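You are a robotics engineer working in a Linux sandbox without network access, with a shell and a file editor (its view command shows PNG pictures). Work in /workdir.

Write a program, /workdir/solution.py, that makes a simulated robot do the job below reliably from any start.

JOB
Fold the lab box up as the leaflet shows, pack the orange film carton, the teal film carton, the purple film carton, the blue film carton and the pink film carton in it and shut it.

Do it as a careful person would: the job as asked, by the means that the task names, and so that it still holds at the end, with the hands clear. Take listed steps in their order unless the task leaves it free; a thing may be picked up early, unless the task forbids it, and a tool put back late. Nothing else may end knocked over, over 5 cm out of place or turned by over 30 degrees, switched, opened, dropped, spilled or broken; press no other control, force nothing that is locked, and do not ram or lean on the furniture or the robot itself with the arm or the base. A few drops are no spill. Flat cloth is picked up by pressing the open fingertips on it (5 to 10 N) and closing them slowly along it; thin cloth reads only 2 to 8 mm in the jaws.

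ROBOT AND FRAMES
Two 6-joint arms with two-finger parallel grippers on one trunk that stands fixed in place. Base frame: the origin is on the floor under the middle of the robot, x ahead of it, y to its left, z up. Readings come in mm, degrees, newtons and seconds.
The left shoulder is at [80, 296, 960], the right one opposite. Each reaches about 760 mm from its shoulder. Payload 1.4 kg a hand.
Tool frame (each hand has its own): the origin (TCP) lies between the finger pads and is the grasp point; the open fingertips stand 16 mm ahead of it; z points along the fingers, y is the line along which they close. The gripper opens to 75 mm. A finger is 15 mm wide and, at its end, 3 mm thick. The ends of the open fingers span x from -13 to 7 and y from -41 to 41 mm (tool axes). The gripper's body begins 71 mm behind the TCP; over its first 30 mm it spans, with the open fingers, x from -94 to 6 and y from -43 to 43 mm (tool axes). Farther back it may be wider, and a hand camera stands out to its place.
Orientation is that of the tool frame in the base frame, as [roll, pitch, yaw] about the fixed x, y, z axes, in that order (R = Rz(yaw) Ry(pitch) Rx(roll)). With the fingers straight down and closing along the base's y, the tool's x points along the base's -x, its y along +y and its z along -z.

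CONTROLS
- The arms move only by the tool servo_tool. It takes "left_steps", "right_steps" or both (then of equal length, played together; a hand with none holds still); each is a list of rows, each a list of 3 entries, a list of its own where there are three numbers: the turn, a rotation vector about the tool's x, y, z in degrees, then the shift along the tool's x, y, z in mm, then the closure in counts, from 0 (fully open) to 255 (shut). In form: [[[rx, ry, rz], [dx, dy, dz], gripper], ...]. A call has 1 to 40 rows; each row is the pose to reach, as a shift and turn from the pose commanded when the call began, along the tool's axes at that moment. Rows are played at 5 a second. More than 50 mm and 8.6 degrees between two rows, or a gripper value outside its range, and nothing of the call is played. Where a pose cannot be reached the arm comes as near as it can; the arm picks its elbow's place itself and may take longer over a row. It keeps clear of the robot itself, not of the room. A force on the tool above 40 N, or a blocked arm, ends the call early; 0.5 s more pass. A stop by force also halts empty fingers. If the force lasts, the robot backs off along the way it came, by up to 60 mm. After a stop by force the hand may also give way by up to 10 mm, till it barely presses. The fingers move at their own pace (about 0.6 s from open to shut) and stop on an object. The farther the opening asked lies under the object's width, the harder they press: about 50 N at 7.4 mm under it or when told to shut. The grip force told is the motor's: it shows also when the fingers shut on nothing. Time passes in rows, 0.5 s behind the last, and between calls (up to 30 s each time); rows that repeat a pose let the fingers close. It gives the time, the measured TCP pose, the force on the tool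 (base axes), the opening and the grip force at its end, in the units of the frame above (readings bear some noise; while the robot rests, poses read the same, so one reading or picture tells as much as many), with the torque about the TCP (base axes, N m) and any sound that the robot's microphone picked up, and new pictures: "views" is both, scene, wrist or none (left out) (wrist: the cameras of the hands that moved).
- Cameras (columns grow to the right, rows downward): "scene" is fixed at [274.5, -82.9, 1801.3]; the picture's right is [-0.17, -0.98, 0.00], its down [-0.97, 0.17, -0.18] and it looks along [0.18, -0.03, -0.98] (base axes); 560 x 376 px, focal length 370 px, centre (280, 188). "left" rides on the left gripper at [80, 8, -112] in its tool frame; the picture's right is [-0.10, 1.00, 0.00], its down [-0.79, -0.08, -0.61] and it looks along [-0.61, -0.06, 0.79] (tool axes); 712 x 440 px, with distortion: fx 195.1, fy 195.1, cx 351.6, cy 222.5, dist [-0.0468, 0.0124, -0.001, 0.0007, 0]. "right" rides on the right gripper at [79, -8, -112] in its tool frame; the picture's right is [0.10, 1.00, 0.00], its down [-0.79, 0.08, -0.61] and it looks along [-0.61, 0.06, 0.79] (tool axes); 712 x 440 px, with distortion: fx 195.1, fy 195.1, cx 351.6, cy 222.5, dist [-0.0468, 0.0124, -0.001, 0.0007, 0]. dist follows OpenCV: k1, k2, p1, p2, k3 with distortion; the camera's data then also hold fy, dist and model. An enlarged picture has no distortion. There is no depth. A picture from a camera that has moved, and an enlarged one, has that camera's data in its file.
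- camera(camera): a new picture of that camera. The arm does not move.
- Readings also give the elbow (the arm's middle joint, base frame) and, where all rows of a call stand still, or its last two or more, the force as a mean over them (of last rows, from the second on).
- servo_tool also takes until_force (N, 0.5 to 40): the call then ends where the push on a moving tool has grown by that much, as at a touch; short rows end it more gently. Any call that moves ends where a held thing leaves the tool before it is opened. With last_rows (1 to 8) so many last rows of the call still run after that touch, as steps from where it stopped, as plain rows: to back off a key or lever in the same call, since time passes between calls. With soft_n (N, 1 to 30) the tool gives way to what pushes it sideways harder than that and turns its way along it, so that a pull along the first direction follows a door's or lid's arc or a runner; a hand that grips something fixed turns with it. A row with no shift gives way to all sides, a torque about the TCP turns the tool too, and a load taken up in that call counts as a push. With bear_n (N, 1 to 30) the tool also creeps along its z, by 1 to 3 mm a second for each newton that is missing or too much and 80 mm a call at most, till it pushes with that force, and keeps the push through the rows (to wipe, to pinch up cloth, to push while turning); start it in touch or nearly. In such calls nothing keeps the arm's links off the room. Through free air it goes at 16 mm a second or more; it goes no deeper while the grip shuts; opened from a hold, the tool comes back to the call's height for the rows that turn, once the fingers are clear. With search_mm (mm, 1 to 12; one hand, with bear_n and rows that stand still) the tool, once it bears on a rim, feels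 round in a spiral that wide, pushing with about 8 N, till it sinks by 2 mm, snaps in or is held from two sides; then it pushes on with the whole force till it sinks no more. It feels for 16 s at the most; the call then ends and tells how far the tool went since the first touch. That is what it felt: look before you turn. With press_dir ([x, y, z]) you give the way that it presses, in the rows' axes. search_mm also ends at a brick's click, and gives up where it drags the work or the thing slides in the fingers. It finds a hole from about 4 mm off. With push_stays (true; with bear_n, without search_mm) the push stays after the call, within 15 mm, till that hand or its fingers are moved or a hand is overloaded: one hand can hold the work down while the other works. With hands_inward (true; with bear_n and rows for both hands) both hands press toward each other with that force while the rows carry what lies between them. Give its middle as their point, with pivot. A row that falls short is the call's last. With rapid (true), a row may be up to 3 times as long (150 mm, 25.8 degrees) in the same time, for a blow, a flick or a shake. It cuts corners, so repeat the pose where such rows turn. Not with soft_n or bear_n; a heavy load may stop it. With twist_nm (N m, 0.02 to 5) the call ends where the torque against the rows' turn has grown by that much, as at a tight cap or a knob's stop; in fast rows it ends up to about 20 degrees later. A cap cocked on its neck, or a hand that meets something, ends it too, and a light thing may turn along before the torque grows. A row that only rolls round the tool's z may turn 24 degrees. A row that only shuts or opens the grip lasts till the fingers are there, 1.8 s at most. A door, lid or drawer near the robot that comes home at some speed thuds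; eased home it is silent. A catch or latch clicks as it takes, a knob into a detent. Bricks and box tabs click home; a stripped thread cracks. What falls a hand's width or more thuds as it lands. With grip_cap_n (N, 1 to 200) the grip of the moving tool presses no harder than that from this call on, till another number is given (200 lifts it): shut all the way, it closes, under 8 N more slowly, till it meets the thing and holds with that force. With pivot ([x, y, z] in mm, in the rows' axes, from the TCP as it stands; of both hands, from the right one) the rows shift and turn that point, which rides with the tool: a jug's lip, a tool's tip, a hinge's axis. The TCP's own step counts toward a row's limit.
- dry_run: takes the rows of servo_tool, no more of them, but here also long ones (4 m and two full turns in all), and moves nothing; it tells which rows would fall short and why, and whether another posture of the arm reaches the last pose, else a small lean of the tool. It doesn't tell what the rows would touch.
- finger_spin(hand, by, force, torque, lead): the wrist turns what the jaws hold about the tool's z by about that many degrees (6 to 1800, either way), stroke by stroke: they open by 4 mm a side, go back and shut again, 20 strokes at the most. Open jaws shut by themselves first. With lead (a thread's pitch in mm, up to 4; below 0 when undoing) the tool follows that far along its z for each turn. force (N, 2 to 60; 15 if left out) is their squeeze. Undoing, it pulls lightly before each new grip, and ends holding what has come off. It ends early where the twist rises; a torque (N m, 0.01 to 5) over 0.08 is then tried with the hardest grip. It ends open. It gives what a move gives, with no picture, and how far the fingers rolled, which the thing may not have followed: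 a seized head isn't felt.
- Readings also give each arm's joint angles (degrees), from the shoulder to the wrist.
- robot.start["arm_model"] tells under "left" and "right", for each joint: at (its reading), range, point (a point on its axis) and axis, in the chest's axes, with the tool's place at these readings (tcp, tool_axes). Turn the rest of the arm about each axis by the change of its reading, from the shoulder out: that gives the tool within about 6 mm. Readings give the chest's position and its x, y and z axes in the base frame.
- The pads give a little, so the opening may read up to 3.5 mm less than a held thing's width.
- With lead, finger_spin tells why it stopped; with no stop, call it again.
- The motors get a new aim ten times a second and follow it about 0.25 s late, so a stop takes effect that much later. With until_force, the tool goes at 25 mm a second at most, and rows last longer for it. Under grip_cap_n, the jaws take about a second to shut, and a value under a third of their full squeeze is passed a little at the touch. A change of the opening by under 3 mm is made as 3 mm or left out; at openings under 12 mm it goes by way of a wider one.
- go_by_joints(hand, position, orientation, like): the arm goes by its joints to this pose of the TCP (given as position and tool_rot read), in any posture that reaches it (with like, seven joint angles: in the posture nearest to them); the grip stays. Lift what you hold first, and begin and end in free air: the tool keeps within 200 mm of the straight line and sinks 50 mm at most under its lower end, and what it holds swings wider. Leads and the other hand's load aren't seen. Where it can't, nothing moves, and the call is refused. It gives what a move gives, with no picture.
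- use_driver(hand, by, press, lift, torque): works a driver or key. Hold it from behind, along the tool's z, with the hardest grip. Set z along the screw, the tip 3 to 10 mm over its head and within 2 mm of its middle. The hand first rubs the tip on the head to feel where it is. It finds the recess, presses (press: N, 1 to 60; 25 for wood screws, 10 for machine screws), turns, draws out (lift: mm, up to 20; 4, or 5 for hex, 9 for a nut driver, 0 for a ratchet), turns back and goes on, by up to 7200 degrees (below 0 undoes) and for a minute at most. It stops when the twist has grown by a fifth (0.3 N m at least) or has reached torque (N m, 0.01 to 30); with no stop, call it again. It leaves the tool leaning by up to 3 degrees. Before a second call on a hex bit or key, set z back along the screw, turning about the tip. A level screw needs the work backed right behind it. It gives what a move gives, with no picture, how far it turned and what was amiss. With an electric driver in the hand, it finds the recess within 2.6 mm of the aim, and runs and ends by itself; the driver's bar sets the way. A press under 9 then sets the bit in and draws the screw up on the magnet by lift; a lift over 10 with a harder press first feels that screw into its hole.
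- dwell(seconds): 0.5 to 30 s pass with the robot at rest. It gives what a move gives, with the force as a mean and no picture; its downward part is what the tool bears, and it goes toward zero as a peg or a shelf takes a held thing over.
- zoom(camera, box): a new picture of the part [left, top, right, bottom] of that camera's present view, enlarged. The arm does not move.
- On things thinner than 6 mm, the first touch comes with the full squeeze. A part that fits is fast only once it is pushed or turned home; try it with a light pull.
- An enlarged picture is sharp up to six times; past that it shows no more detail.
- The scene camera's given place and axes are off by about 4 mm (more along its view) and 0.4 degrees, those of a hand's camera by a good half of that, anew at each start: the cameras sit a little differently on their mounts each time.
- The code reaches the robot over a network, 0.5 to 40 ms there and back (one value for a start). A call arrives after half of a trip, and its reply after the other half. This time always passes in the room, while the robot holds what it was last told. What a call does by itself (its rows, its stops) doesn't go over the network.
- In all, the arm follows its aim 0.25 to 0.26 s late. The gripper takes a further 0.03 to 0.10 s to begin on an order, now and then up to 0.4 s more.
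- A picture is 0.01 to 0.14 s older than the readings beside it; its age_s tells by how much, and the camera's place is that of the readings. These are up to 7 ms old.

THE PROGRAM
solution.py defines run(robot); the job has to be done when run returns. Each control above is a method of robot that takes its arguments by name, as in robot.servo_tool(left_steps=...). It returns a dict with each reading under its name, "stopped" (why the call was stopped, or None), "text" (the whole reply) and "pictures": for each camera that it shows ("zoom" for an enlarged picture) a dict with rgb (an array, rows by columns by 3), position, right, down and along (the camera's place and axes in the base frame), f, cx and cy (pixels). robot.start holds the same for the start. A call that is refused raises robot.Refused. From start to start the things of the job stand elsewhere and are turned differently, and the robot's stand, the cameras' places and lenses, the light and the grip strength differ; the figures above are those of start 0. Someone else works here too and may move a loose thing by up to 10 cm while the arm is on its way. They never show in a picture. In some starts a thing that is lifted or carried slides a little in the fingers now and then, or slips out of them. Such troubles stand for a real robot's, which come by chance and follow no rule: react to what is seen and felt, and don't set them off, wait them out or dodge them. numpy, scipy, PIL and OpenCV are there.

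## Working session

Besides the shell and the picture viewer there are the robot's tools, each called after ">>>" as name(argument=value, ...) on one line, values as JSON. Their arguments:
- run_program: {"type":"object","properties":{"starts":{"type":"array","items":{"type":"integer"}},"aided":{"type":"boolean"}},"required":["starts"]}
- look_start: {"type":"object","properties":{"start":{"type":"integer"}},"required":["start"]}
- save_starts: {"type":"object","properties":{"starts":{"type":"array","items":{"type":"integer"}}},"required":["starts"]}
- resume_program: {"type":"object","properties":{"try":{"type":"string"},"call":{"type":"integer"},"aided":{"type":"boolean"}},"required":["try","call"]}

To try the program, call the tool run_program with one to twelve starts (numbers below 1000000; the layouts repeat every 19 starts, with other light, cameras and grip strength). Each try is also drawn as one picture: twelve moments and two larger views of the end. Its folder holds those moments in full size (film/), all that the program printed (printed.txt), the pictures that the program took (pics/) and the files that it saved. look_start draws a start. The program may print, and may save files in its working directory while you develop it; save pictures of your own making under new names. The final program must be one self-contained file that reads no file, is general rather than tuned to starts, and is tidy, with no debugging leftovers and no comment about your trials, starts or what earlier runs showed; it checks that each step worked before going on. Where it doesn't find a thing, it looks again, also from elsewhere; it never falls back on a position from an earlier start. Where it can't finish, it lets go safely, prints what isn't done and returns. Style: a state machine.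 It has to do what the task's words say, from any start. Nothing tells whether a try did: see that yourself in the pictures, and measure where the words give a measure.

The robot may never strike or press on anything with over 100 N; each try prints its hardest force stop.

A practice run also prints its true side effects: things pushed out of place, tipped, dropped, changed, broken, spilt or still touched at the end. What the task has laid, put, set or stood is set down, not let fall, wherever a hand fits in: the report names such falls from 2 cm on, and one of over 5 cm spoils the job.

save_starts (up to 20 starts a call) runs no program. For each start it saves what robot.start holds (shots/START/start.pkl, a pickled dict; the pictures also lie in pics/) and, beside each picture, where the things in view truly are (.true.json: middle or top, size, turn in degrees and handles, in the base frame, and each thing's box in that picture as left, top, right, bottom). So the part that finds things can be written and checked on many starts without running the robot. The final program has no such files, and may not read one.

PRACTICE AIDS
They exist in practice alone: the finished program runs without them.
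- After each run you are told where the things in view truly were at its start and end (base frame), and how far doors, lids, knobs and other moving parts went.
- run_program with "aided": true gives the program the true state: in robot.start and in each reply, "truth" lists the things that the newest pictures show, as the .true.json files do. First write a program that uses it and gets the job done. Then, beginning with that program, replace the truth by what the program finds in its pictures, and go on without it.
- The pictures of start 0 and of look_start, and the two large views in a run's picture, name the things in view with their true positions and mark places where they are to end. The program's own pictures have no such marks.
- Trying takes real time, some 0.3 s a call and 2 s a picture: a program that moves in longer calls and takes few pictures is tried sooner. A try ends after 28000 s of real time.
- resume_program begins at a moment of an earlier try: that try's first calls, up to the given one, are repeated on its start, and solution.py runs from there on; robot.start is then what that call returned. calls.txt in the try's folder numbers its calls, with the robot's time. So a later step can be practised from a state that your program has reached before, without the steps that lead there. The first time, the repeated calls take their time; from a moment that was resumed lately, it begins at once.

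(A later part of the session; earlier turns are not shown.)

```bash
cd /workdir && cat src/f_motion.py src/k_fold.py src/dev0.py src/dev1.py
```

```text
# ---------------------------------------------------------------- moving the soft arms

STIFFNESS = np.array([80, 80, 80, 10, 10, 10.0])          # N m per radian
STICTION = np.array([0.42, 1.05, 0.78, 0.6, 0.62, 0.6])   # degrees by which a joint trails its command
SAG = np.array([0, 0.17, 0.11, 0.03, 0, 0])
TIP = (0, 0, 16)
WIDEST = 75


class Trouble(Exception):
    """A step did not go as it should."""


class Aim:
    """Where a hand is to be: its point `at` on `place` of a frame, turned from straight down by `turn`,
    with the fingers at `opening` and that point pushing with `force`."""

    def __init__(self, frame, place, turn, opening, at=TIP, force=(0, 0, 0)):
        rotation = frame[:3, :3] @ turn @ DOWN
        self.at, self.opening = np.array(at, float), opening
        self.pose = pose(rotation, apply(frame, place) - rotation @ self.at)
        self.force = frame[:3, :3] @ np.array(force, float)

    @staticmethod
    def of(T, opening, at=TIP, force=(0, 0, 0)):
        return Aim(np.eye(4), apply(T, at), T[:3, :3] @ DOWN, opening, at, force)

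    def rows_from(self, start, pace):
        way = np.linalg.norm(apply(self.pose, self.at) - apply(start.pose, self.at))
        turn = np.linalg.norm(turn_of(start.pose[:3, :3].T @ self.pose[:3, :3]))
        push = np.abs(self.force - start.force) / (1.5, 1.5, 6)
        return int(np.ceil(max(1, way / pace, turn / min(pace / 2, 8), *push) - 0.01))

    def part_from(self, start, s):
        pivot = shift(*self.at)
        T = blend(start.pose @ pivot, self.pose @ pivot, s) @ inverse(pivot)
        return Aim.of(T, self.opening, (1 - s) * start.at + s * self.at, (1 - s) * start.force + s * self.force)


class Arm:
    def __init__(self, hand, reply):
        self.hand = hand
        self.error = np.zeros(6)     # true joint angles less the read ones
        self.heading = np.zeros(6)   # the way each joint last went
        self.read(reply)
        self.forget_command()
        self.mount = inverse(self.reading) @ Picture(reply["pictures"][hand]).place

    def read(self, reply):
        def get(name):
            return reply[f"{self.hand}_{name}"]
        self.reading = pose(Rotation.from_euler("xyz", get("tool_rot"), degrees=True).as_matrix(), get("position"))
        self.joints = np.delete(get("joint angles"), 2)
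        self.opening, self.grip, self.force = get("opening"), get("grip_force"), np.array(get("contact_force"))

    @property
    def pose(self):
        return forward(self.hand, self.joints + self.error)

    def forget_command(self):
        self.command, self.in_step = self.reading, False
        self.aim = Aim.of(self.pose, self.opening)

    def commands(self, aims):
        """The poses to command so that friction, sag and load leave the hand at these aims."""
        last = self.joints
        for aim in aims:
            q = joints_for(self.hand, aim.pose)[0] - self.error
            self.heading = np.clip(self.heading + (q - last) / 0.03, -1, 1)
            T, points, axes = chain(self.hand, q)
            torque = np.cross(axes, apply(T, aim.at) - points) @ aim.force / 1000
            lead = STICTION * self.heading - SAG + np.degrees(torque / STIFFNESS)
            last = q
            yield forward(self.hand, np.clip(q + lead, JOINT_RANGE[:, 0] + 1.5, JOINT_RANGE[:, 1] - 1.5))


class Rig:
    """The robot's controls, in terms of aims."""

    def __init__(self, robot):
        self.robot, self.reply = robot, robot.start
        self.arms = {hand: Arm(hand, robot.start) for hand in HANDS}

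    def call(self, control, **arguments):
        try:
            reply = getattr(self.robot, control)(**arguments)
        except self.robot.Refused as refusal:
            raise Trouble(f"{control} was refused: {refusal}")
        if "left_position" in reply:
            self.reply = reply
            for arm in self.arms.values():
                arm.read(reply)
        return reply

    def jump(self, hand, T):
        """Go through free air by the joints; this also makes the commanded pose known."""
        angles = Rotation.from_matrix(T[:3, :3]).as_euler("xyz", degrees=True)
        reply = self.call("go_by_joints", hand=hand, position=T[:3, 3].tolist(), orientation=angles.tolist())
        self.arms[hand].forget_command()
        if reply["stopped"]:
            raise Trouble(reply["stopped"])
        self.arms[hand].command, self.arms[hand].in_step = T, True

    def recover(self, hand):
        """After a stop the commanded pose is known only roughly. In free air, set it anew."""
        arm = self.arms[hand]
        if not arm.in_step:
            aim = arm.aim
            self.jump(hand, arm.command)
            arm.aim = aim

    def move(self, hand, *aims, pace=25, **options):
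        return self.move_together({hand: aims}, pace, **options)

    def move_together(self, paths, pace=25, **options):
        """Lead hands through equally many aims, by at most `pace` mm a row."""
        dense, last = {hand: [] for hand in paths}, {hand: self.arms[hand].aim for hand in paths}
        for aims in zip(*paths.values()):
            count = max(aim.rows_from(last[hand], pace) for hand, aim in zip(paths, aims))
            for hand, aim in zip(paths, aims):
                dense[hand] += [aim.part_from(last[hand], (k + 1) / count) for k in range(count)]
                last[hand] = aim
        poses = {hand: [self.arms[hand].command, *self.arms[hand].commands(dense[hand])] for hand in paths}
        rows = []
        for k, aims in enumerate(zip(*dense.values())):
            steps = [inverse(p[k]) @ p[k + 1] for p in poses.values()]
            count = 1 + int(max(max(np.linalg.norm(D[:3, 3]) / 48, np.linalg.norm(turn_of(D[:3, :3])) / 8.4)
                                for D in steps))
            rows += [{hand: (blend(poses[hand][k], poses[hand][k + 1], (i + 1) / count), aim)
                      for hand, aim in zip(paths, aims)} for i in range(count)]
        for first in range(0, len(rows), 40):
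            self.play(rows[first:first + 40], options)
        return self.reply

    def play(self, rows, options):
        steps = {}
        for hand in rows[0]:
            origin = inverse(self.arms[hand].command)
            steps[hand + "_steps"] = [
                [turn_of((origin @ T)[:3, :3]).tolist(), (origin @ T)[:3, 3].tolist(),
                 int(np.clip(round(255 * (1 - aim.opening / WIDEST)), 0, 255))]
                for T, aim in (row[hand] for row in rows)]
        reply = self.call("servo_tool", **steps, **options)
        short = reply["stopped"] or ("out of reach" in reply["text"] and "a pose was out of reach")
        for hand, (T, aim) in rows[-1].items():
            self.arms[hand].command, self.arms[hand].aim = T, aim
        if short:
            for hand in HANDS if reply["stopped"] else rows[0]:
                self.arms[hand].forget_command()
            raise Trouble(short)

    def wait(self, seconds):
        self.call("dwell", seconds=seconds)

    def picture(self, camera):
        return Picture(self.call("camera", camera=camera)["pictures"][camera])


# ---------------------------------------------------------------- one hand on one flat panel

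class PanelGrip:
    """A hand that straddles a flat panel: the inner fingertip by its crease, the outer one at its edge.
    The frame stands on the table under the crease, with x towards the edge. A lean is towards -x."""

    PRESS = 25

    def __init__(self, rig, hand, frame, length, yaw):
        self.rig, self.hand, self.frame, self.length, self.yaw = rig, hand, frame, length, yaw
        self.arm = rig.arms[hand]
        self.inner = -np.sign(np.sin(np.radians(-yaw)))
        self.x, self.z = -8.0, CARD

    def aim(self, lean, opening, press=0, up=0, width=None):
        at = (0, self.inner * ((opening if width is None else width) / 2 + 1.5), TIP[2])
        turn = rot("y", -lean) @ rot("z", self.yaw)
        return Aim(self.frame, (self.x, 0, self.z + up), turn, opening, at, (0, 0, -press))

    def move(self, *aims, **options):
        self.rig.move(self.hand, *aims, **options)

    def span(self, angle):
        return self.length * np.cos(np.radians(angle + 6))

    def land(self, angle):
        opening, self.x, self.z = self.span(angle) + 16, -8.0, CARD
        self.move(self.aim(-3, opening, up=self.length))
        self.rig.recover(self.hand)
        self.move(self.aim(-3, opening, up=8), self.aim(-3, opening, 4, up=-2), self.aim(-3, opening, 10), pace=8)

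    def rock(self, angle, most):
        """Pinch the panel, which rests at `angle`, and roll over the inner tip, so that the outer one lifts the edge."""
        span, lean = self.span(angle), -3 if angle < 5 else -1.5
        opening = span + 1
        self.move(self.aim(lean, self.arm.aim.opening, self.PRESS))
        self.x = -6.0
        try:
            self.move(*[self.aim(lean, opening + gap, self.PRESS) for gap in (10.5, 7, 3.5, 0, 0)])
            if self.arm.grip < (9 if angle < 7 else 20):
                opening -= 3.2
                self.move(*[self.aim(lean + 1, opening, self.PRESS)] * 2)
            self.rep('')
            for lean, seconds in ((15, 3), (24, 7)) if angle < 7 else ((22, 3), (most, 8)):
                self.move(self.aim(lean, opening, self.PRESS, width=span), pace=2.4)
                self.rep('')
                self.rig.wait(seconds)
            self.move(self.aim(lean, opening + 5, 6))
        except Trouble:
            lean = np.degrees(np.arcsin((inverse(self.frame) @ self.arm.pose)[0, 2]))
        self.move(self.aim(lean, span + 12), self.aim(lean, span + 16, up=12), self.aim(0, span + 16, up=12))

    def clasp(self):
        """Shut the fingers on the panel's faces."""
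        self.x = -4.0
        for _ in range(4):
            try:
                self.move(*[self.aim(-3, opening, 12) for opening in np.arange(self.arm.aim.opening - 4, 11, -4)],
                          *[self.aim(-3, 0, 4, width=CARD)] * 3)
                break
            except Trouble:
                continue

    def bend(self, lean, seconds):
        """Hold the clasped panel past upright: a crease keeps only part of its fold."""
        self.move(self.aim(lean, 0, 5, width=CARD), pace=6)
        self.rig.wait(seconds)

import pickle, time, sys, os
from scipy.optimize import least_squares
np.set_printoptions(precision=1,suppress=True,linewidth=200)
LOG=open('log.txt','w')
def log(*a): print(*a,file=LOG,flush=True)
NAMES={'left side':'far side','right side':'near side','front wall':'front','wall top':'rim','inner wall':'inner','back wall':'back','lid flap':'flap','lid':'lid','left lid wing':'far wing','right lid wing':'near wing','left front ear':'far front ear','right front ear':'near front ear','left back ear':'far back ear','right back ear':'near back ear'}
class Spy:
    def __init__(s,robot): s.r=robot;s.start=robot.start;s.Refused=robot.Refused;s.n=0;s.ang={};s.things={};s.note(robot.start)
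    def note(s,r):
        for t in r.get('truth',[]):
            s.things[t['name']]=t
            if t['name']=='lab box': s.tb=t;s.B=pose(rot('z',t['yaw']-180),t['centre'][:2]+[740])
            if t['name'][8:] in NAMES: s.ang[NAMES[t['name'][8:]]]=t['now']
    def __getattr__(s,f):
        def call(**k):
            r=getattr(s.r,f)(**k);s.n+=1;s.note(r)
            for l in r['text'].split('\n'):
                if not l.startswith(('stops so','time','left_','right_','chest','left joints','right joints')) and f not in('camera','zoom','dry_run'): log('TEXT',s.n,l[:200])
            return r
        return call
    def state(s): return (s.tb['centre'],s.tb['yaw'],s.tb['tilt'],{k:v for k,v in s.ang.items() if abs(v)>.9})
    def peek(s,at,w=47):
        if 'scene' not in vars(s): s.scene=Picture(s.camera(camera='scene')['pictures']['scene'])
        u=s.scene.project(apply(inverse(s.scene.place)@s.B,at))
        return s.zoom(camera='scene',box=[int(max(0,u[0]-w)),int(max(0,u[1]-w/1.3)),int(min(560,u[0]+w)),int(min(376,u[1]+w/1.3))])
    def angs(s,*names):
        seen=set()
        for n in names:
            if n not in seen: seen|={NAMES.get(t['name'][8:]) for t in s.peek(apply(panel_poses(s.ang)[n],[*np.mean(PANELS[n][3],0),0]))['truth']}
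        for h in HANDS:
            if set(names)-seen: seen|={NAMES.get(t['name'][8:]) for t in s.camera(camera=h)['truth']}
        return [s.ang.get(n) if n in seen else None for n in names]
    def box(s): return (*s.tb['centre'],round(wrap(s.tb['yaw']-180)),s.tb['tilt'])
def save(rig,extra=None):
    s=rig.robot;pickle.dump(({h:{**vars(a),'aim':vars(a.aim)} for h,a in rig.arms.items()},s.ang,s.things,extra),open('/workdir/view/st_%s_%d.pkl'%(os.getcwd().split('/')[-1],s.n),'wb'));log('SAVED',s.n)
def resume(robot,name):
    global S
    S=Spy(robot);S.n=int(name.split('_')[-1]);rig=Rig.__new__(Rig);rig.robot=S;rig.arms={}
    A,S.ang,S.things,rig.extra=pickle.load(open('/workdir/view/st_%s.pkl'%name,'rb'));S.note({'truth':S.things.values()})
    for h,v in A.items():
        a=rig.arms[h]=Arm.__new__(Arm);vars(a).update(v);a.aim=Aim.__new__(Aim);vars(a.aim).update(v['aim'])
    old={h:a.reading for h,a in rig.arms.items()};rig.wait(.5);S.peek((0,0,0))
    assert all(np.abs(old[h]-a.reading).max()<6 for h,a in rig.arms.items()),'wrong call'
    return rig
def tipB(rig,h,at=TIP): return apply(inverse(S.B)@rig.arms[h].pose,at)
def overlay(view,state,k=2):
    im=cv2.resize(np.clip(255*(view.picture.rgb/np.percentile(view.picture.rgb,98))**.7,0,255).astype(np.uint8),None,fx=k,fy=k,interpolation=cv2.INTER_CUBIC)
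    e=view.visible(state)
    if len(e[0]):
        u=view.locate(state,e[0])[1];g=view.strength(state,e,np.array([0.]))[:,0]
        for p,o,v in zip(u,e[1],g): cv2.circle(im,tuple(np.int32(((p+.5)*k-.5)*8)),7,((0,255,0) if o else (0,200,255)) if v>.4 else ((255,0,0) if o else (0,0,255)),-1,cv2.LINE_AA,3)
    return im
_S=pickle.load(open('/workdir/view/col.pkl','rb'))[0];_S[1]=(0,-44,0,-110,27);_S[:,4]=np.maximum(_S[:,4],2)
_I=_S[:,0].astype(int);_d=np.flatnonzero(_I==1);_J=np.r_[_I,_I[_d]+1];_X=_S[np.r_[np.arange(len(_I)),_d],1:]
def spheres(h,T,o):
    q=joints_for(h,T)[0];_,P,X=chain(h,q);s=SIDE[h]
    F=[T@np.diag([1,s,1,1.])]+[T@shift(0,k*o/2,0)@np.diag([1,k,1,1.]) for k in(1,-1)]
    z=T[:3,2];x=X[4]*-s;F.append(pose(np.c_[x,np.cross(z,x),z],P[4]))
    z=unit(P[4]-P[3]);F.append(pose(np.c_[x,np.cross(z,x),z],P[4]))
    z=unit(P[3]-P[2]);y=X[3];F.append(pose(np.c_[np.cross(y,z),y,z],P[3]));F=np.array(F)[_J]
    return np.einsum('kij,kj->ki',F[:,:3,:3],_X[:,:3])+F[:,:3,3]
def gap(a,b): return (np.linalg.norm(a[...,:,None,:]-b[...,None,:,:],axis=-1)-_X[:,3][:,None]-_X[:,3]).min()
def bodygap(a):
    k=_J<5;a=a[k];r=_X[k,3]
    return min((np.hypot(np.maximum(a[:,0]-163,0),np.maximum(abs(a[:,2]-841)-21,0))-r).min(),(np.hypot(a[:,0]-60,abs(a[:,1])-300)-60-r)[_J[k]<3].min())
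def loaded(h,T,F,at=(0,0,16)):
    q=joints_for(h,T)[0];U,pts,axs=chain(h,q);return forward(h,q+np.degrees(np.cross(axs,apply(U,at)-pts)@np.array(F)/1000/STIFFNESS))
def lowgap(a): return (a[:,2]-_X[:,3]-740)[(_J==0)|(_J>2)].min()

def check(B,L,R):
    """L,R: lists of (T in box frame, opening, force in box frame)"""
    out=[];S={}
    for h,P in zip(HANDS,(L,R)):
        Ts=[(U,o) for T,o,F in P for U in (B@T,loaded(h,B@T,B[:3,:3]@np.array(F,float)))]
        S[h]=np.array([spheres(h,U,o) for U,o in Ts])
        out+=[h[0],round(min(joints_for(h,U)[1] for U,o in Ts)),round(min(bodygap(a) for a in S[h])),round(min(lowgap(a) for a in S[h][::2]))]
    return out+['gap',round(gap(S['left'][:,None],S['right'][None]))]
_play=Rig.play
def play(self,rows,options):
    worst={}
    for row in rows[::2]+rows[-1:]:
        for k in (0,1):
            Ts={h:((row[h][0] if k else row[h][1].pose),row[h][1].opening) if h in row else ((a.command if k else a.pose),a.opening) for h,a in self.arms.items()}
            Sp={h:spheres(h,*Ts[h]) for h in HANDS}
            v={'gap':gap(*Sp.values())-8,'body':min(bodygap(Sp[h]) for h in row)-5,'joint':min(joints_for(h,Ts[h][0])[1] for h in row)-2,'low':99 if k else min(lowgap(Sp[h]) for h in row)-15}
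            for n in v: worst[n]=min(worst.get(n,99),v[n])
    bad={n:round(v) for n,v in worst.items() if v<0}
    if bad: log('TIGHT',S.n+1,bad)
    return _play(self,rows,options)
Rig.play=play
```

```bash
cd /workdir && cat src/x1.py
```

```text
def crease(B,name,along=0):
    _,p,ax,_,_=PANELS[name];return B@pose(rot('z',np.degrees(np.arctan2(ax[0],-ax[1]))),[p[0]+along*abs(ax[0]),p[1]+along*abs(ax[1]),0])
def stand_up(rig,h,name,length,yawB,along=0,rock=35,need=35,clasp=True,names=None):
    F=crease(S.B,name,along);g=PanelGrip(rig,h,F,length,wrap(yawB+yaw_of(S.B)-yaw_of(F)));a=g.arm;names=names or [name]
    def rep(t):
        th=S.angs(*names);T=inverse(crease(S.B,name,along))@a.pose
        out.append('%s F%.0f'%(th,a.grip))
    g.rep=rep
    rig.move(h,g.aim(-3,length+20,up=70))
    for k in range(7):
        th=sum(x or 0 for x in S.angs(*names));g.frame=crease(S.B,name,along);g.land(th);out=[]
        if th>=need: break
        g.rock(th,rock);log(name,k,th,'|',' | '.join(out),S.box())
    log('  rest',th)
    if clasp: g.clasp();log('  clasp',g.arm.opening,S.angs(*names),S.box());assert 1<a.opening<4
    return g
def let_go(rig,g,name,B1=None):
    if B1 is not None: g.frame=B1@inverse(S.B)@g.frame
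    rig.move(g.hand,g.aim(-2,0,up=1,width=3),pace=6);rig.move(g.hand,*[g.aim(-2,28,up=2,width=0)]*3,g.aim(-2,28,up=70,width=0));log('  free',S.angs(name),S.box(),rig.reply['time_s'])
def park(rig,h): rig.move(h,Aim.of(pose(DOWN,[320,300*SIDE[h],920]),40))
def press_on(rig,h,XY,turn,force=20,opening=70,z=3):
    B=S.B;A=lambda up,F=0:Aim(B,(*XY,z+up),turn,opening,force=(0,0,-F))
    rig.move(h,A(80));rig.recover(h);rig.move(h,A(10));rig.move(h,A(-2,4),A(0,force),A(0,force),pace=6);return A
def ear(rig,h,name,top,wait=9,first=True):
    sx=1 if 'far' in name else -1;sy=SIDE[h];side=name.split()[0]+' side';S.angs(side);B=S.B
    turn=rot('x',-15*sy)@rot('z',65*sy)
    def A(t,F=0,up=0,r=38):
        P=panel_poses({**S.ang,name:t})[name];p=apply(P,(sx*110,sy*(73.2+r),0))
        return Aim(B,p+(0,0,up),turn,0,(7,0,16),P[:3,2]*F)
    rig.move(h,A(-45,up=50),A(-45));rig.move(h,*[A(t,max(0,t)/60) for t in np.linspace(-45,top,14)],pace=12);rig.wait(wait)
    log(name,top,S.angs(name,side),S.box(),rig.arms[h].force)
    rig.move(h,*[A(t) for t in np.linspace(top,40,8)],A(40,up=50),pace=15);log('  rest',S.angs(name,side),S.box())
def snap(rig,at=(0,0,20),w=62,name=None):
    im=S.peek(at,w)['pictures']['zoom']['rgb'];snap.n=getattr(snap,'n',0)+1;cv2.imwrite('s%02d.png'%snap.n,im[...,::-1])
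def wsnap(rig,h):
    im=rig.picture(h).rgb;snap.n=getattr(snap,'n',0)+1;cv2.imwrite('s%02d.png'%snap.n,im[...,::-1].astype(np.uint8))
def nudge_side(rig,h,name):
    sx=1 if 'far' in name else -1;B=S.B;A=lambda X,z:Aim(B,(sx*X,30*SIDE[h],z),rot('x',-25*SIDE[h])@rot('z',70*SIDE[h]),0)
    rig.move(h,A(115,90),A(115,36));rig.move(h,A(76,36),A(76,36),A(105,36),pace=6);rig.move(h,A(105,90))
W3=['front','rim','inner']
def push_over(rig,h,name,length,turn,top=160,along=0,press=12,t0=35):
    F=crease(S.B,name,along);turn=F[:3,:3].T@S.B[:3,:3]@turn;r=length-10
    def A(t,f=0,up=0):
        R=rot('y',-t);return Aim(F,R@(r,0,-1.5)+(4*np.sin(np.radians(t)),0,1.5+up),turn,0,force=R@(0,0,f))
    t0=S.ang[name]-30;rig.move(h,A(t0,up=55),A(t0))
    rig.move(h,*[A(t,np.interp(t,(t0,70,120,top),(0,3,3,press))) for t in np.linspace(t0,top,24)],pace=5);rig.wait(12)
    log(name,top,S.angs(name),S.box(),rig.arms[h].force,apply(inverse(F)@rig.arms[h].pose,TIP))
    rig.move(h,A(top-10),A(120),A(90,up=3),A(75,up=3),A(75,up=50),pace=8);log('  rest',S.angs(name),S.state()[3])
def front(rig):
    h='left';a=rig.arms[h]
    F=crease(S.B,'rim',-12);g=PanelGrip(rig,h,F,52.2,-90);g.rep=lambda t:log('  ',S.angs(*W3),g.arm.grip)
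    rig.move(h,g.aim(-3,65,up=90))
    for th in (0,10):
        g.land(th);g.rock(th,25);log('rest',S.angs(*W3),S.box())
    rig.move(h,g.aim(-3,0,up=70));save(rig)
def roll(rig):
    h='left';B=S.B;a=rig.arms[h]
    def A(Y,z,lean,o,fy,fz): return Aim(B,(-10,Y,z),rot('x',-lean),o,(0,-o/2,16),(0,-fy,-fz))
    last=np.array([190,4,45,0,0,0.]);rig.move(h,A(190,45,45,0,0,0),A(*last))
    for P in ((161,4,45,0,0,0),(146,35,45,0,1,-1),(120,62,35,0,2,-1),(92,76,25,38,2,0),(58,78,25,38,2,1),(42,56,25,38,0,3),(42,38,10,38,0,5),(42,20,0,38,0,5),(58,20,0,22,0,4),(72,20,0,2,0,2)):
        P=np.array(P,float);n=int(max(np.hypot(*(P[:2]-last[:2]))/6,abs(P[3]-last[3])/4,1))
        try: rig.move(h,*[A(*p) for p in np.linspace(last,P,n+1)[1:]],pace=4)
        except Trouble: rig.move(h,A(*P),A(*P))
        last=P
        log(P,S.angs(*W3),[S.ang[k] for k in('far side','near side','far front ear','near front ear')],tipB(rig,h,(0,-a.opening/2,16)),a.opening,a.grip,a.force,S.box()[:2]);wsnap(rig,h)
    rig.move(h,*[A(60,20,0,26,0,0)]*3,A(60,100,0,26,0,0));log(S.angs(*W3));wsnap(rig,h);save(rig)
E4=('far side','near side','far front ear','near front ear')
def through(rig,h,A,pts,rep=None,pace=4):
    last=np.array(pts[0],float)
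    for P in pts[1:]:
        P=np.array(P,float);n=int(max(np.hypot(*(P[:2]-last[:2]))/6,abs(P[3]-last[3])/4,1))
        try: rig.move(h,*[A(*p) for p in np.linspace(last,P,n+1)[1:]],pace=pace)
        except Trouble: rig.move(h,A(*P),A(*P))
        last=P
        if rep: rep(P)
def rim(rig):
    h='left';B=S.B;a=rig.arms[h]
    def rep(t): log(t,S.angs(*W3),tipB(rig,h,(0,a.opening/2,16)),a.opening,a.grip,a.force,S.box()[:2])
    def A(Y,z,lean,o,fy,fz): return Aim(B,(-10,Y,z),rot('x',-lean),o,(0,o/2,16),(0,-fy,-fz))
    rig.move(h,A(185,45,45,32,0,0),A(185,5,45,32,0,0))
    through(rig,h,A,[(185,5,45,32,0,0),(185,2,45,32,0,1),(165,2,45,32,2,1),(152,3,0,32,2,10),(128,3,0,4,2,10),(126,3,0,0,0,6),(126,4,-25,0,0,5)],rep);rig.wait(8);rep('')
    through(rig,h,A,[(78+48*np.cos(f),3+48*np.sin(f),-25-f*10,0,2*np.sin(f),-2*np.cos(f)) for f in np.radians([0,20,40,60])],rep);rig.wait(5)
    T=a.aim.pose;rig.move(h,*[Aim.of(T,30)]*3,Aim.of(T@shift(0,15,-65),30));rep('free');wsnap(rig,h);save(rig)
def roll2(rig):
    h='left';B=S.B;a=rig.arms[h]
    def rep(t): log(t,S.angs(*W3),S.angs(*E4),tipB(rig,h,(0,a.opening/2,16)),a.opening,a.grip,a.force,S.box()[:2])
    def A(Y,z,lean,o,fy,fz): return Aim(B,(-10,Y,z),rot('x',-lean),o,(0,o/2,16),(0,-fy,-fz))
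    rig.move(h,A(120,110,0,28,0,0),A(170,80,45,28,0,0),A(160,12,45,28,0,0))
    through(rig,h,A,[(160,12,45,28,0,0),(125,12,45,28,1,0),(108,25,45,28,2,-1),(92,38,45,32,2,-1),(80,40,45,40,3,0),(80,35,20,40,2,6),(79,16,0,40,0,5),(79,16,0,20,0,3),(78,16,0,8,0,3),(78,14,0,11.2,0,3)],rep)
    wsnap(rig,h);save(rig)
    rig.move(h,*[A(86,16,0,30,0,0)]*3,A(86,100,0,30,0,0));rep('up');wsnap(rig,h);save(rig)
def ratchet(rig,h,name,length,yawB,along=0,need=30):
    F=crease(S.B,name,along);g=PanelGrip(rig,h,F,length,wrap(yawB+yaw_of(S.B)-yaw_of(F)));a=g.arm;out=[]
    g.rep=lambda t:out.append('%s F%.0f'%(S.angs(name),a.grip))
    rig.move(h,g.aim(-3,length+20,up=70))
    for k in range(5):
        th=S.angs(name)[0] or 0
        if th>=need: break
        g.frame=crease(S.B,name,along);g.land(th);g.rock(th,35);log(name,k,th,'|',' | '.join(out),S.box());out.clear()
    rig.move(h,g.aim(-3,length+10,up=70));log('  rest',th)
def lay_over(rig,h,name,length,turn,top=160,along=0,press=8):
    F=crease(S.B,name,along);turn=F[:3,:3].T@S.B[:3,:3]@turn
    def A(t,f=0,up=0,out=0):
        R=rot('y',-t);r=length-np.interp(t,(45,90),(0,10));s=np.sin(np.radians(t))
        return Aim(F,R@(r,0,-1.5)+(4*s+out,0,1.5+up-np.interp(t,(45,90),(9,0))),turn,0,force=R@(0,0,f))
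    t0=max(25,S.ang[name]);rig.move(h,A(t0,up=65,out=10),A(t0,out=10))
    rig.move(h,*[A(t,np.interp(t,(t0,50,120,top),(1,3,3,press))) for t in np.linspace(t0,top,24)],pace=5);rig.wait(12)
    log(name,top,S.angs(name),S.box(),rig.arms[h].force,apply(inverse(F)@rig.arms[h].pose,TIP))
    rig.move(h,A(top-10),A(top*.75),A(top*.6,up=3),A(top*.45,up=3),A(top*.3,up=15),A(top*.3,up=60),pace=8);log('  rest',S.angs(name))
def carry(rig,B1):
    h='left';B=S.B;A=lambda B,z,o:Aim(B,(0,73,z),np.eye(3),o)
    rig.move(h,A(B,100,35),A(B,15,35));rig.move(h,*[A(B,15,0)]*5,grip_cap_n=200);rig.move(h,A(B,17,0),A(B1,17,0),A(B1,15,0),pace=8);rig.move(h,*[A(B1,15,35)]*3,A(B1,100,35));S.B=B1;S.peek((0,0,0));log('carried',S.box())
def drag(rig,W,F=4,mu=.7):
    S.peek((0,0,0));B=S.B;P={'left':(20,90),'right':(20,-130)};b=S.box();paths={}
    def A(h,s,z,f,m=0):
        T=blend(B,W,s);d=unit(apply(W,(*P[h],0))-apply(B,(*P[h],0)))
        return Aim(np.eye(4),apply(T,(*P[h],z)),rot('x',-10*SIDE[h]),0,force=m*f*d-(0,0,f))
    rig.move_together({h:[A(h,0,60,0),A(h,0,12,0)] for h in HANDS})
    rig.move_together({h:[A(h,0,1,F),A(h,0,1,F,mu),*[A(h,s,1,F,mu) for s in(.25,.5,.75,1,1)]] for h in HANDS},pace=6);S.peek((0,0,0))
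    log(F,b,S.box(),*[(rig.arms[h].force,tipB(rig,h)-(*P[h],0)) for h in HANDS])
    rig.move_together({h:[A(h,1,1,F),A(h,1,30,0),A(h,1,60,0)] for h in HANDS},pace=10);S.peek((0,0,0));log('  ',S.box())
def lay_over(rig,h,name,length,turn,top=160,along=0,press=6):
    F=crease(S.B,name,along);turn=F[:3,:3].T@S.B[:3,:3]@turn
    def A(t,f=0,up=0):
        R=rot('y',-t);return Aim(F,R@(length-10,0,-1.5)+(4*np.sin(np.radians(t)),0,1.5+up),turn,0,force=R@(0,0,f))
    t0=S.ang[name];e=length*np.cos(np.radians(t0))+14
    P=lambda x,z,f=0:Aim(F,(x,0,z),turn,0,force=(-f,0,0))
    rig.move(h,P(e+6,70),P(e+6,8))
    rig.move(h,P(e-8,8,2),P(length*.55,16,4),*[A(t,np.interp(t,(80,120,top),(3,3,press))) for t in np.linspace(80,top,14)],pace=5);rig.wait(12)
    log(name,top,S.angs(name),S.box(),rig.arms[h].force,apply(inverse(F)@rig.arms[h].pose,TIP))
    rig.move(h,A(top-10),A(top*.75),A(top*.6,up=3),A(top*.45,up=3),A(top*.3,up=15),A(top*.3,up=60),pace=8);log('  rest',S.angs(name))
L5=('back','lid','flap','far wing','near wing')
def lid_aim(B,b,l,d,lean,f=0,t=0,off=0):
    P=panel_poses({'back':b,'lid':l})['lid'];return Aim(B,apply(P,(0,-124.3-d,-2-off)),rot('x',lean),0,force=P[:3,:3]@(0,t,f))
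def back_wall(rig):
    h='right';a=rig.arms[h];S.peek((0,0,0));B=S.B
    def rep(t): log(t,S.angs(*L5),tipB(rig,h),a.opening,a.force,S.box())
    def A(t,o,up=0,f=0):
        P=panel_poses({'back':t})['lid'];return Aim(B@P,(-76,-195,18+up),rot('x',40)@rot('z',90),o,force=(0,0,f))
    rig.move(h,A(0,24,60));rig.recover(h);rig.move(h,A(0,24),pace=10);rig.move(h,*[A(0,0)]*4);rep('pinch')
    rig.move(h,*[A(t,0,f=min(2,t/10)) for t in range(5,51,5)],pace=8);rig.wait(6);rep('lift')
    rig.move(h,*[A(t,0) for t in range(45,19,-5)],*[A(20,24)]*3,A(20,24,60),pace=10);rep('free')
    rig.move(h,Aim(B,(0,-310,130),rot('x',45),0),lid_aim(B,5,0,175,55),lid_aim(B,5,0,125,55))
    rig.move(h,*[lid_aim(B,t,0,np.interp(t,(20,90),(125,60)),np.interp(t,(20,90),(55,40)),np.interp(t,(20,90),(0,2))) for t in range(10,91,10)],pace=8);rig.wait(8);rep('up');wsnap(rig,'left')
    rig.move(h,*[lid_aim(B,t,0,np.interp(t,(20,90),(125,60)),np.interp(t,(20,90),(55,40))) for t in range(80,9,-10)],pace=12);rep('rest');save(rig)
def shut(rig):
    h='right';a=rig.arms[h];S.peek((0,0,0));B=S.B
    def rep(t): log(t,S.angs(*L5),tipB(rig,h),a.force,S.box())
    press_on(rig,'left',(0,84),rot('x',-30),opening=0,z=0,force=12)
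    rig.move(h,*[lid_aim(B,t,0,np.interp(t,(20,90),(125,60)),np.interp(t,(20,90),(55,40)),np.interp(t,(20,90),(0,2))) for t in range(10,91,10)],pace=8);rep(0)
    for l in (20,35,45,60,72,80,90):
        rig.move(h,lid_aim(B,90,l,60,40-l/3,4,1 if l<40 else -1),pace=3);rep(l)
        if l>40: wsnap(rig,'left')
    rig.move(h,lid_aim(B,90,90,60,10,12),pace=3);rig.wait(10);rep('press');wsnap(rig,'left');save(rig)
    rig.move(h,lid_aim(B,90,90,60,10),lid_aim(B,90,90,60,10,off=80),pace=5);rig.wait(3);rep('off');wsnap(rig,'left')
def lay_over(rig,h,name,length,turn,top=160,along=0,press=6):
    F=crease(S.B,name,along);turn=F[:3,:3].T@S.B[:3,:3]@turn
    def A(t,f=0,up=0):
        R=rot('y',-t);return Aim(F,R@(length-10,0,-1.5)+(4*np.sin(np.radians(t)),0,1.5+up),turn,0,force=R@(0,0,f))
    t0=S.ang[name];e=length*np.cos(np.radians(t0))+14
    P=lambda x,z,f=0:Aim(F,(x,0,z),turn,0,force=(-f,0,0))
    rep=lambda:log(name,S.angs(name),S.box(),rig.arms[h].force,apply(inverse(F)@rig.arms[h].pose,TIP))
    rig.move(h,P(e+6,70),P(e+6,8))
    for a in P(e-8,8,2),P(length*.55,16,4):
        rig.move(h,a,pace=5)
        if 'far' in name: rep();wsnap(rig,h)
    rig.move(h,*[A(t,np.interp(t,(80,120,top),(3,3,press))) for t in np.linspace(80,top,14)],pace=5);rig.wait(12);rep()
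    rig.move(h,A(top-10),A(top*.75),A(top*.6,up=3),A(top*.45,up=3),A(top*.3,up=15),A(top*.3,up=60),pace=8);log('  rest',S.angs(name))
def back_wall(rig):
    h='right';a=rig.arms[h];S.peek((0,0,0));B=S.B
    def rep(t): log(t,S.angs(*L5),tipB(rig,h),a.opening,a.force,S.box())
    def A(b,t,o,up=0,f=0):
        P=panel_poses({'back':b,'lid':t-b});return Aim(B@P['lid'],(-76,-195,18+up),rot('x',40)@rot('z',90),o,force=rot('x',t-b)@(0,0,f))
    rig.move(h,A(0,0,24,60));rig.recover(h);rig.move(h,A(0,0,24),pace=10);rig.move(h,*[A(0,0,0)]*4);rep('pinch')
    rig.move(h,*[A(0,t,0) for t in range(10,61,10)],pace=8);rig.wait(4);rep('lid')
    rig.move(h,*[A(b,60,0,f=np.interp(b,(0,20,80),(3,5,3))) for b in range(10,81,10)],pace=6);rig.wait(10);rep('back')
    l=rig.arms['left'];rig.move(h,A(60,60,0),A(45,60,0),pace=10);wsnap(rig,'left')
    rig.move('left',Aim.of(l.aim.pose,0),Aim.of(shift(0,0,80)@l.aim.pose,0));park(rig,'left')
    rig.move(h,*[A(45,60,24)]*3,A(45,60,24,40),pace=10);rep('free')
    T=a.aim.pose;rig.move(h,Aim.of(shift(0,0,30)@T,24),Aim.of(pose(DOWN,[320,-300,980]),40));rep('rest');save(rig)
def shut(rig):
    h='right';a=rig.arms[h];S.peek((0,0,0));B=S.B
    def rep(t): log(t,S.angs(*L5),tipB(rig,h,(0,-a.opening/2,16)),a.force,S.box());wsnap(rig,'left')
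    press_on(rig,'left',(0,82),rot('x',-30),opening=0,z=0,force=12)
    def A(Y,z,lean,o,fy,fz): return Aim(B,(0,Y,z),rot('x',lean),o,(0,-o/2,16),(0,fy,-fz))
    rig.move(h,A(-260,230,20,0,0,0),A(-260,30,55,0,0,0),A(-140,15,55,0,0,0))
    through(rig,h,A,[(-140,15,55,0,0,0),(-105,20,55,0,1,0),(-82,30,55,0,3,0),(-79,30,55,30,3,0),(-79,32,45,50,3,1),(-79,34,30,70,3,2),(-79,36,20,74,3,3),(-79,36,11,74,3,8)],rep,pace=5)
    rig.wait(10);save(rig)
    rig.move(h,A(-79,36,11,74,0,0),A(-85,50,11,74,0,0),A(-120,90,30,74,0,0),pace=5);rig.wait(3);rep('off')
def lift(rig,h='left'): l=rig.arms[h];rig.move(h,Aim.of(l.aim.pose,0),Aim.of(shift(0,0,80)@l.aim.pose,0))
def back_wall(rig):
    h='right';a=rig.arms[h]
    press_on(rig,'left',(35,15),rot('x',-38)@rot('z',-45),opening=0,force=28);S.peek((0,0,0));B=S.B
    def rep(t): log(t,S.angs('back','lid'),tipB(rig,h),a.force,S.box())
    def W(b,t,o,up=0,f=0):
        P=panel_poses({'back':b,'lid':t-b});return Aim(B@P['lid'],(-76,-185,15+up),rot('x',48)@rot('z',90),o,force=rot('x',t-b)@(0,0,f))
    rig.move(h,W(0,0,24,60));rig.recover(h);rig.move(h,W(0,0,24),pace=10);rig.move(h,*[W(0,0,0)]*4)
    rig.move(h,*[W(0,t,0) for t in range(10,61,10)],pace=8)
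    rig.move(h,*[W(b,60,0,f=5) for b in range(15,91,15)],pace=5);rig.wait(10);rep('held')
    rig.move(h,W(70,60,0),W(45,60,0),pace=6);lift(rig);park(rig,'left')
    rig.move(h,*[W(45,60,24)]*3,W(45,60,24,40),pace=10)
    T=a.aim.pose;rig.move(h,Aim.of(shift(-35,0,0)@T,24),Aim(B,(-110,-230,140),rot('x',10)@rot('z',60),0),Aim(B,(0,-280,140),rot('x',45),0));rep('rest')
def shut(rig,D=60):
    h='right';a=rig.arms[h];S.peek((0,0,0));B=S.B
    def rep(t): log(t,S.angs(*L5[:3]),tipB(rig,h,a.aim.at),a.force,S.box(),tipB(rig,'left'),rig.arms['left'].force)
    L=lambda X,Y,z,f=0,fy=0,lean=45:Aim(B,(X,Y,z),rot('x',-lean),0,force=(0,-fy,-f))
    def R(b,l,lean,f=0,t=0,off=0,o=70):
        P=panel_poses({'back':b,'lid':l})['lid'];return Aim(B,apply(P,(0,-124.3-D,-1-off)),rot('x',lean),o,(0,o/2+1.5,16),force=P[:3,:3]@(0,t,f))
    rig.move('left',L(0,68,100));rig.recover('left');rig.move('left',L(0,68,62));rig.move('left',L(0,68,48,4),L(0,68,49,18),pace=5);rep('hold')
    rig.move(h,Aim(B,(0,-270,60),rot('x',55),0),R(33,0,55,off=15,o=0))
    rig.move(h,R(55,8,55,o=0),R(80,18,50,1,o=0),R(90,30,50,2,-1,o=0),R(90,45,45,3,-2,o=0),pace=4);rep(45)
    rig.move(h,R(90,60,45,3,-2,o=0),pace=4);rep(60)
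    rig.move('left',L(0,68,49),L(0,80,62),L(0,115,75),pace=10);rep('front')
    rig.move(h,R(90,68,45,3,-2,o=0),pace=4);rep(68);wsnap(rig,'left');save(rig)
    def F(l,f,N):
        P=panel_poses({'back':90,'lid':l,'flap':f})['flap'];return Aim(B,apply(P,(0,-267.6-22,-2)),rot('x',-45),0,force=P[:3,2]*N)
    rig.move('left',F(68,40,0),F(68,70,0),F(68,90,2),F(68,110,4),pace=3);rep('in');wsnap(rig,'left')
    rig.move_together({'left':[F(79,110,4)],h:[R(90,80,40,3,-2,o=0)]},pace=3);rep('down');wsnap(rig,'left')
    rig.move('left',L(0,100,80,lean=45),pace=6);rep('out')
    rig.move(h,R(90,92,35,6,0,o=0),pace=3);rig.wait(10);rep('press')
    rig.move(h,R(90,90,35,o=0),R(90,90,35,off=60,o=0),pace=5);rig.wait(3);rep('off');rig.wait(30);rep('later');wsnap(rig,'left')
def shut(rig,D=80):
    h='right';a=rig.arms[h];S.peek((0,0,0));B=S.B
    def rep(t): log(t,S.angs(*L5[:3]),tipB(rig,h,a.aim.at),a.force,S.box(),tipB(rig,'left'),rig.arms['left'].force)
    L=lambda X,Y,z,f=0,fy=0,lean=45:Aim(B,(X,Y,z),rot('x',-lean),0,force=(0,-fy,-f))
    def R(b,l,lean,f=0,t=0,off=0):
        P=panel_poses({'back':b,'lid':l})['lid'];return Aim(B,apply(P,(0,-124.3-D,-1-off)),rot('x',lean),0,force=P[:3,:3]@(0,t,f))
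    rig.move('left',L(0,68,100));rig.recover('left');rig.move('left',L(0,68,62));rig.move('left',L(0,68,48,4),L(0,68,49,18),pace=5);rep('hold')
    rig.move(h,Aim(B,(0,-270,60),rot('x',55),0),R(33,0,55,off=15))
    rig.move(h,R(55,8,55),R(80,18,50,1),R(90,30,45,2,-1),R(90,45,35,3,-2),R(90,60,30,3,-1),pace=4);rep(60)
    rig.move('left',L(0,68,49),L(0,72,62),L(0,115,75),pace=10);rep('front');B=S.B;want=60
    for k in range(5):
        want+=.8*(71-S.ang['lid']);rig.move(h,R(90,want,30,3,-1),pace=4);rep(want)
        if S.ang['lid']>68: break
    wsnap(rig,'left');save(rig);l0=S.ang['lid'];B=S.B
    def F(l,f,N):
        P=panel_poses({'back':90,'lid':l,'flap':f})['flap'];return Aim(B,apply(P,(0,-267.6-20,-2)),rot('x',-45),0,force=P[:3,2]*N)
    rig.move('left',F(l0,25,0),F(l0,70,0),F(l0,90,3),F(l0,112,5),pace=3);rep('in');wsnap(rig,'left')
    rig.move_together({'left':[F(79,112,5)],h:[R(90,want+82-l0,30,3,-1)]},pace=3);rep('down');wsnap(rig,'left')
    rig.move('left',L(0,100,80),pace=6);rep('out')
    rig.move(h,R(90,92,30,6,0),pace=3);rig.wait(10);rep('press')
    rig.move(h,R(90,90,30),R(90,90,30,off=60),pace=5);rig.wait(3);rep('off');rig.wait(30);rep('later');wsnap(rig,'left')
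def shut(rig,D=60):
    h='right';a=rig.arms[h];S.peek((0,0,0));B=S.B
    def rep(t): log(t,S.angs(*L5[1:3]),tipB(rig,h,(0,a.opening/2,16)),tipB(rig,h,(0,-a.opening/2,16)),a.force,S.box(),tipB(rig,'left'),rig.arms['left'].force)
    L=lambda X,Y,z,f=0,fy=0,lean=45:Aim(B,(X,Y,z),rot('x',-lean),0,force=(0,-fy,-f))
    def R(b,l,lean,o,f=0,t=0,off=0):
        P=panel_poses({'back':b,'lid':l})['lid'];return Aim(B,apply(P,(0,-124.3-D,-1-off)),rot('x',lean),o,(0,o/2+1.5,16),force=P[:3,:3]@(0,t,f))
    rig.move('left',L(0,68,100));rig.recover('left');rig.move('left',L(0,68,62));rig.move('left',L(0,68,48,4),L(0,68,49,18),pace=5)
    rig.move(h,Aim(B,(0,-270,60),rot('x',55),0),R(33,0,55,0,off=15))
    W=np.array([(55,8,55,0,0,0),(80,18,50,40,1,0),(90,30,45,74,2,-1),(90,45,42,74,4,-2),(90,60,39,74,5,-1)],float)
    rig.move(h,R(*W[0]),*[R(*p) for u,v in zip(W,W[1:]) for p in np.linspace(u,v,9)[1:]],pace=6);rep(60)
    rig.move('left',L(0,68,49),L(0,72,62),L(0,115,85,lean=35),pace=10);rep('front');B=S.B;want=60
    for k in range(5):
        want+=.8*(66-S.ang['lid']);rig.move(h,R(90,want,39,74,5,-1),pace=4);rep(want)
        if S.ang['lid']>63: break
    wsnap(rig,'left');save(rig);l0=S.ang['lid'];B=S.B
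    def F(l,f,N,below=10):
        P=panel_poses({'back':90,'lid':l,'flap':f})['flap'];return Aim(B,apply(P,(0,-306.7,0))+(0,3-.2*below,-below),rot('x',-35),0,force=(0,-N,0))
    f0=S.ang['flap']
    rig.move('left',Aim.of(shift(0,8,0)@F(l0,f0-5,0).pose,0),F(l0,f0,0),F(l0,75,1),F(l0,90,2),F(l0,110,3),pace=3);rep('in');wsnap(rig,'left')
    rig.move_together({'left':[L(0,58,48,0,3,35)],h:[R(90,want+80-l0,39,74,7,-1)]},pace=2);rep('down');wsnap(rig,'left');want+=80-l0
    for k in range(4):
        if S.ang['lid']>77: break
        want+=80-S.ang['lid'];rig.move(h,R(90,want,39,74,7,-1),pace=3);rep(want)
    rig.move('left',L(0,66,56,lean=35),L(0,100,80),pace=6);rep('out')
    rig.move(h,R(90,90,30,74,9,0),pace=3);rig.wait(10);rep('press')
    rig.move(h,R(90,90,30,74),R(90,90,30,74,off=80),pace=5);rig.wait(3);rep('off');rig.wait(30);rep('later');wsnap(rig,'left');save(rig)
```

```bash
cd /workdir && for f in e5 e6 e7 e8; do echo "# $f"; cat src/$f.py; done; cat tools/dry.py; cat src/v1/b_tail.py | head -60; ls shots/5 shots/5/pics; ls runs | tr '\n' ' '
```

```text
# e5
exec(open('/workdir/src/x1.py').read())
def run(robot):
    rig=resume(robot,'039_start5_157')
    for h,o,s,e in (('right','left',-1,'back'),('left','right',1,'front')):
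        park(rig,h);A=press_on(rig,o,(-4,-50*s),rot('x',33*s)@rot('z',90*s),opening=0)
        if s<0:
            for n in ('far side','near side'):
                top=140
                for k in range(4):
                    push_over(rig,h,n,47.7,rot('x',20)@rot('z',-65),top,along=-20,press=9)
                    if S.ang[n]>85: break
                    top+=min(14,(87.5-S.ang[n])/.6)
            save(rig)
        for n in ('far','near'): ear(rig,h,'%s %s ear'%(n,e),130)
        if s<0: park(rig,h);rig.move(o,A(0),A(80))
    for n in('far side','near side'): nudge_side(rig,h,n);log(S.angs(n))
    save(rig)
    front(rig);roll(rig)
# e6
exec(open('/workdir/src/x1.py').read())
def run(robot):
    rig=setup(robot);save(rig)
    for W,F in ((shift(320,50,740),4),(shift(320,50,740),4),(shift(345,50,740),2),(shift(320,90,740),7)): drag(rig,W,F)
# e7
exec(open('/workdir/src/x1.py').read())
def run(robot):
    rig=resume(robot,'058_start5_519');park(rig,'right');carry(rig,shift(325,70,740))
    press_on(rig,'left',(0,-150),rot('x',-35)@rot('z',-20),opening=0)
    lay_over(rig,'right','flap',39.1,rot('x',20)@rot('z',0),112,-10,press=4)
    lay_over(rig,'right','far wing',39.1,rot('x',20)@rot('z',-50),150,-215);park(rig,'right');lift(rig);carry(rig,shift(360,70,740))
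    press_on(rig,'left',(0,-150),rot('x',-35)@rot('z',-20),opening=0)
    lay_over(rig,'right','near wing',39.1,rot('x',20)@rot('z',-60),152,-215)
    lift(rig);press_on(rig,'left',(35,15),rot('x',-35)@rot('z',-45),opening=0);h='right'
    rig.move(h,Aim(S.B,(-100,-130,110),rot('x',15)@rot('z',-65),0));ear(rig,h,'near back ear',144);park(rig,h);lift(rig);save(rig)
    back_wall(rig);save(rig)
    shut(rig)
# e8
exec(open('/workdir/src/x1.py').read())
def run(robot):
    rig=resume(robot,'070_start5_618');D=60;h='right';a=rig.arms[h];B=S.B
    def rep(t): log(t,S.angs(*L5[1:3]),tipB(rig,h,(0,a.opening/2,16)),tipB(rig,h,(0,-a.opening/2,16)),a.force,S.box(),tipB(rig,'left',(0,25,16)),rig.arms['left'].force)
    L=lambda X,Y,z,f=0,fy=0,lean=25:Aim(B,(X,Y,z),rot('x',-lean),50,(0,25,16),force=(0,-fy,-f))
    def R(b,l,lean,o,f=0,t=0,off=0):
        P=panel_poses({'back':b,'lid':l})['lid'];return Aim(B,apply(P,(0,-124.3-D,-1-off)),rot('x',lean),o,(0,o/2+1.5,16),force=P[:3,:3]@(0,t,f))
    rig.arms['left'].in_step=False;rig.recover('left');rig.move('left',L(0,150,95),L(0,110,110));rig.move(h,R(90,67.6,39,74,0,0));rep('sync')
    l0=S.ang['lid'];want=67.6
    def F(l,f,N,r=25):
        P=panel_poses({'back':90,'lid':l,'flap':f})['flap'];return Aim(B,apply(P,(0,-267.6-r,-2)),rot('x',-25),50,(0,25,16),force=P[:3,2]*N)
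    rig.move('left',F(l0,30,0),F(l0,70,0),pace=3);rep(70);rig.move('left',F(l0,90,2),pace=3);rep(90);rig.move('left',F(l0,115,4),pace=3);rep('in');wsnap(rig,'left')
    rig.move_together({'left':[F(79,115,4)],h:[R(90,want+80-l0,37,74,3,-1)]},pace=3);rep('down');wsnap(rig,'left');want+=80-l0
    for k in range(2):
        if S.ang['lid']>77: break
        want+=80-S.ang['lid'];rig.move(h,R(90,want,35,74,5,-1),pace=3);rep(want)
    rig.move('left',L(0,66,58),L(0,100,80),pace=6);rep('out')
    rig.move(h,R(90,90,28,74,7,0),pace=3);rig.wait(10);rep('press')
    rig.move(h,R(90,90,28,74),R(90,90,20,74,off=10),R(90,90,20,74,off=80),pace=5);rig.wait(3);rep('off');rig.wait(30);rep('later');wsnap(rig,'left');save(rig)
import os,sys,traceback;os.chdir('/tmp')
exec(open('/workdir/solution.py').read())
seen={}
def log(*a):
    if not isinstance(a[0],str): return
    if a[0]=='CRASH': print(*a)
    if a[0]=='TIGHT':
        k=tuple((f.name,f.lineno) for f in traceback.extract_stack()[2:-1] if f.name not in('move','move_together','play'))
        for n,v in a[2].items(): seen.setdefault(k,{})[n]=min(v,seen.get(k,{}).get(n,0))
def _play(self,rows,options):
    for h,(T,aim) in rows[-1].items():
        a=self.arms[h];a.command,a.aim=T,aim;a.joints=joints_for(h,aim.pose)[0]-a.error;a.opening=max(aim.opening,2)
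Rig.call=lambda *a,**k:{'stopped':None,'text':''};Rig.recover=lambda *a:None;Rig.reply={'time_s':0}
Spy.peek=lambda *a,**k:None;Spy.angs=lambda s,*n:[s.ang.setdefault(k,0) for k in n]
snap=wsnap=save=lambda *a,**k:None
class R: start={};Refused=Exception
run(R)
for k,v in seen.items(): print(k,v)
def edge_samples(outline, edges, spacing):
    """Points along edges of an anticlockwise outline, with outward normals."""
    points, normals = [], []
    for i in edges:
        a, b = np.array(outline[i], float), np.array(outline[(i + 1) % len(outline)], float)
        count = int(np.linalg.norm(b - a) / spacing - 0.5)
        for k in range(count):
            points.append([*(a + (b - a) * (k + 1) / (count + 1)), 0])
            normals.append(unit([b[1] - a[1], a[0] - b[0], 0]))
    return np.reshape(points, (-1, 3)), np.reshape(normals, (-1, 3))


def inside(outline, points):
    """Which points lie in the convex hull of an outline."""
    hull = cv2.convexHull(np.float32(outline))[:, 0]
    along, to = np.roll(hull, -1, 0) - hull, points[..., None, :2] - hull
    return (along[:, 0] * to[..., 1] - along[:, 1] * to[..., 0] > 0).all(-1)


def blank_edges():
    """Samples of the flat blank's border with the table."""
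    parts = [edge_samples(p[3], p[4], 4) for p in PANELS.values()]
    points, normals = (np.vstack(x) for x in zip(*parts))
    free = ~np.any([inside(p[3], points + 6 * normals) for p in PANELS.values()], axis=0)
    parts = [(points[free], normals[free])] + [edge_samples(s, (0, 2), 4) for s in SLOTS]
    return tuple(np.vstack(x) for x in zip(*parts))
shots/5:
pics
start.pkl

shots/5/pics:
000_left.json
000_left.png
000_left.true.json
000_right.json
000_right.png
000_right.true.json
000_scene.json
000_scene.png
000_scene.true.json
002_start0 003_start1 003_start20 003_start5 004_start0 004_start16 005_start8 006_start8 007_start8 008_start10 009_start8 010_start8 011_start8 012_start8 013_start8 014_start8 015_start8 016_start8 017_start8 018_start8 019_start8 020_start8 021_start8 022_start8 023_start8 024_start8 025_start8 026_start8 027_start8 028_start8 029_start8 030_start8 031_start8 032_start8 033_start17 033_start5 033_start8 034_start5 035_start5 036_start17 036_start5 036_start8 037_start17 037_start5 037_start8 038_start17 038_start5 039_start5 040_start5 041_start5 042_start5 043_start5 044_start5 045_start5 046_start5 047_start5 048_start5 049_start5 050_start5 051_start5 052_start5 053_start5 054_start5 055_start5 056_start5 057_start5 057_start8 058_start5 059_start10 059_start2 059_start9 060_start5 061_start5 062_start5 063_start5 064_start5 065_start5 066_start5 067_start5 068_start5 069_start5 070_start5 071_start5 072_start5 
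```

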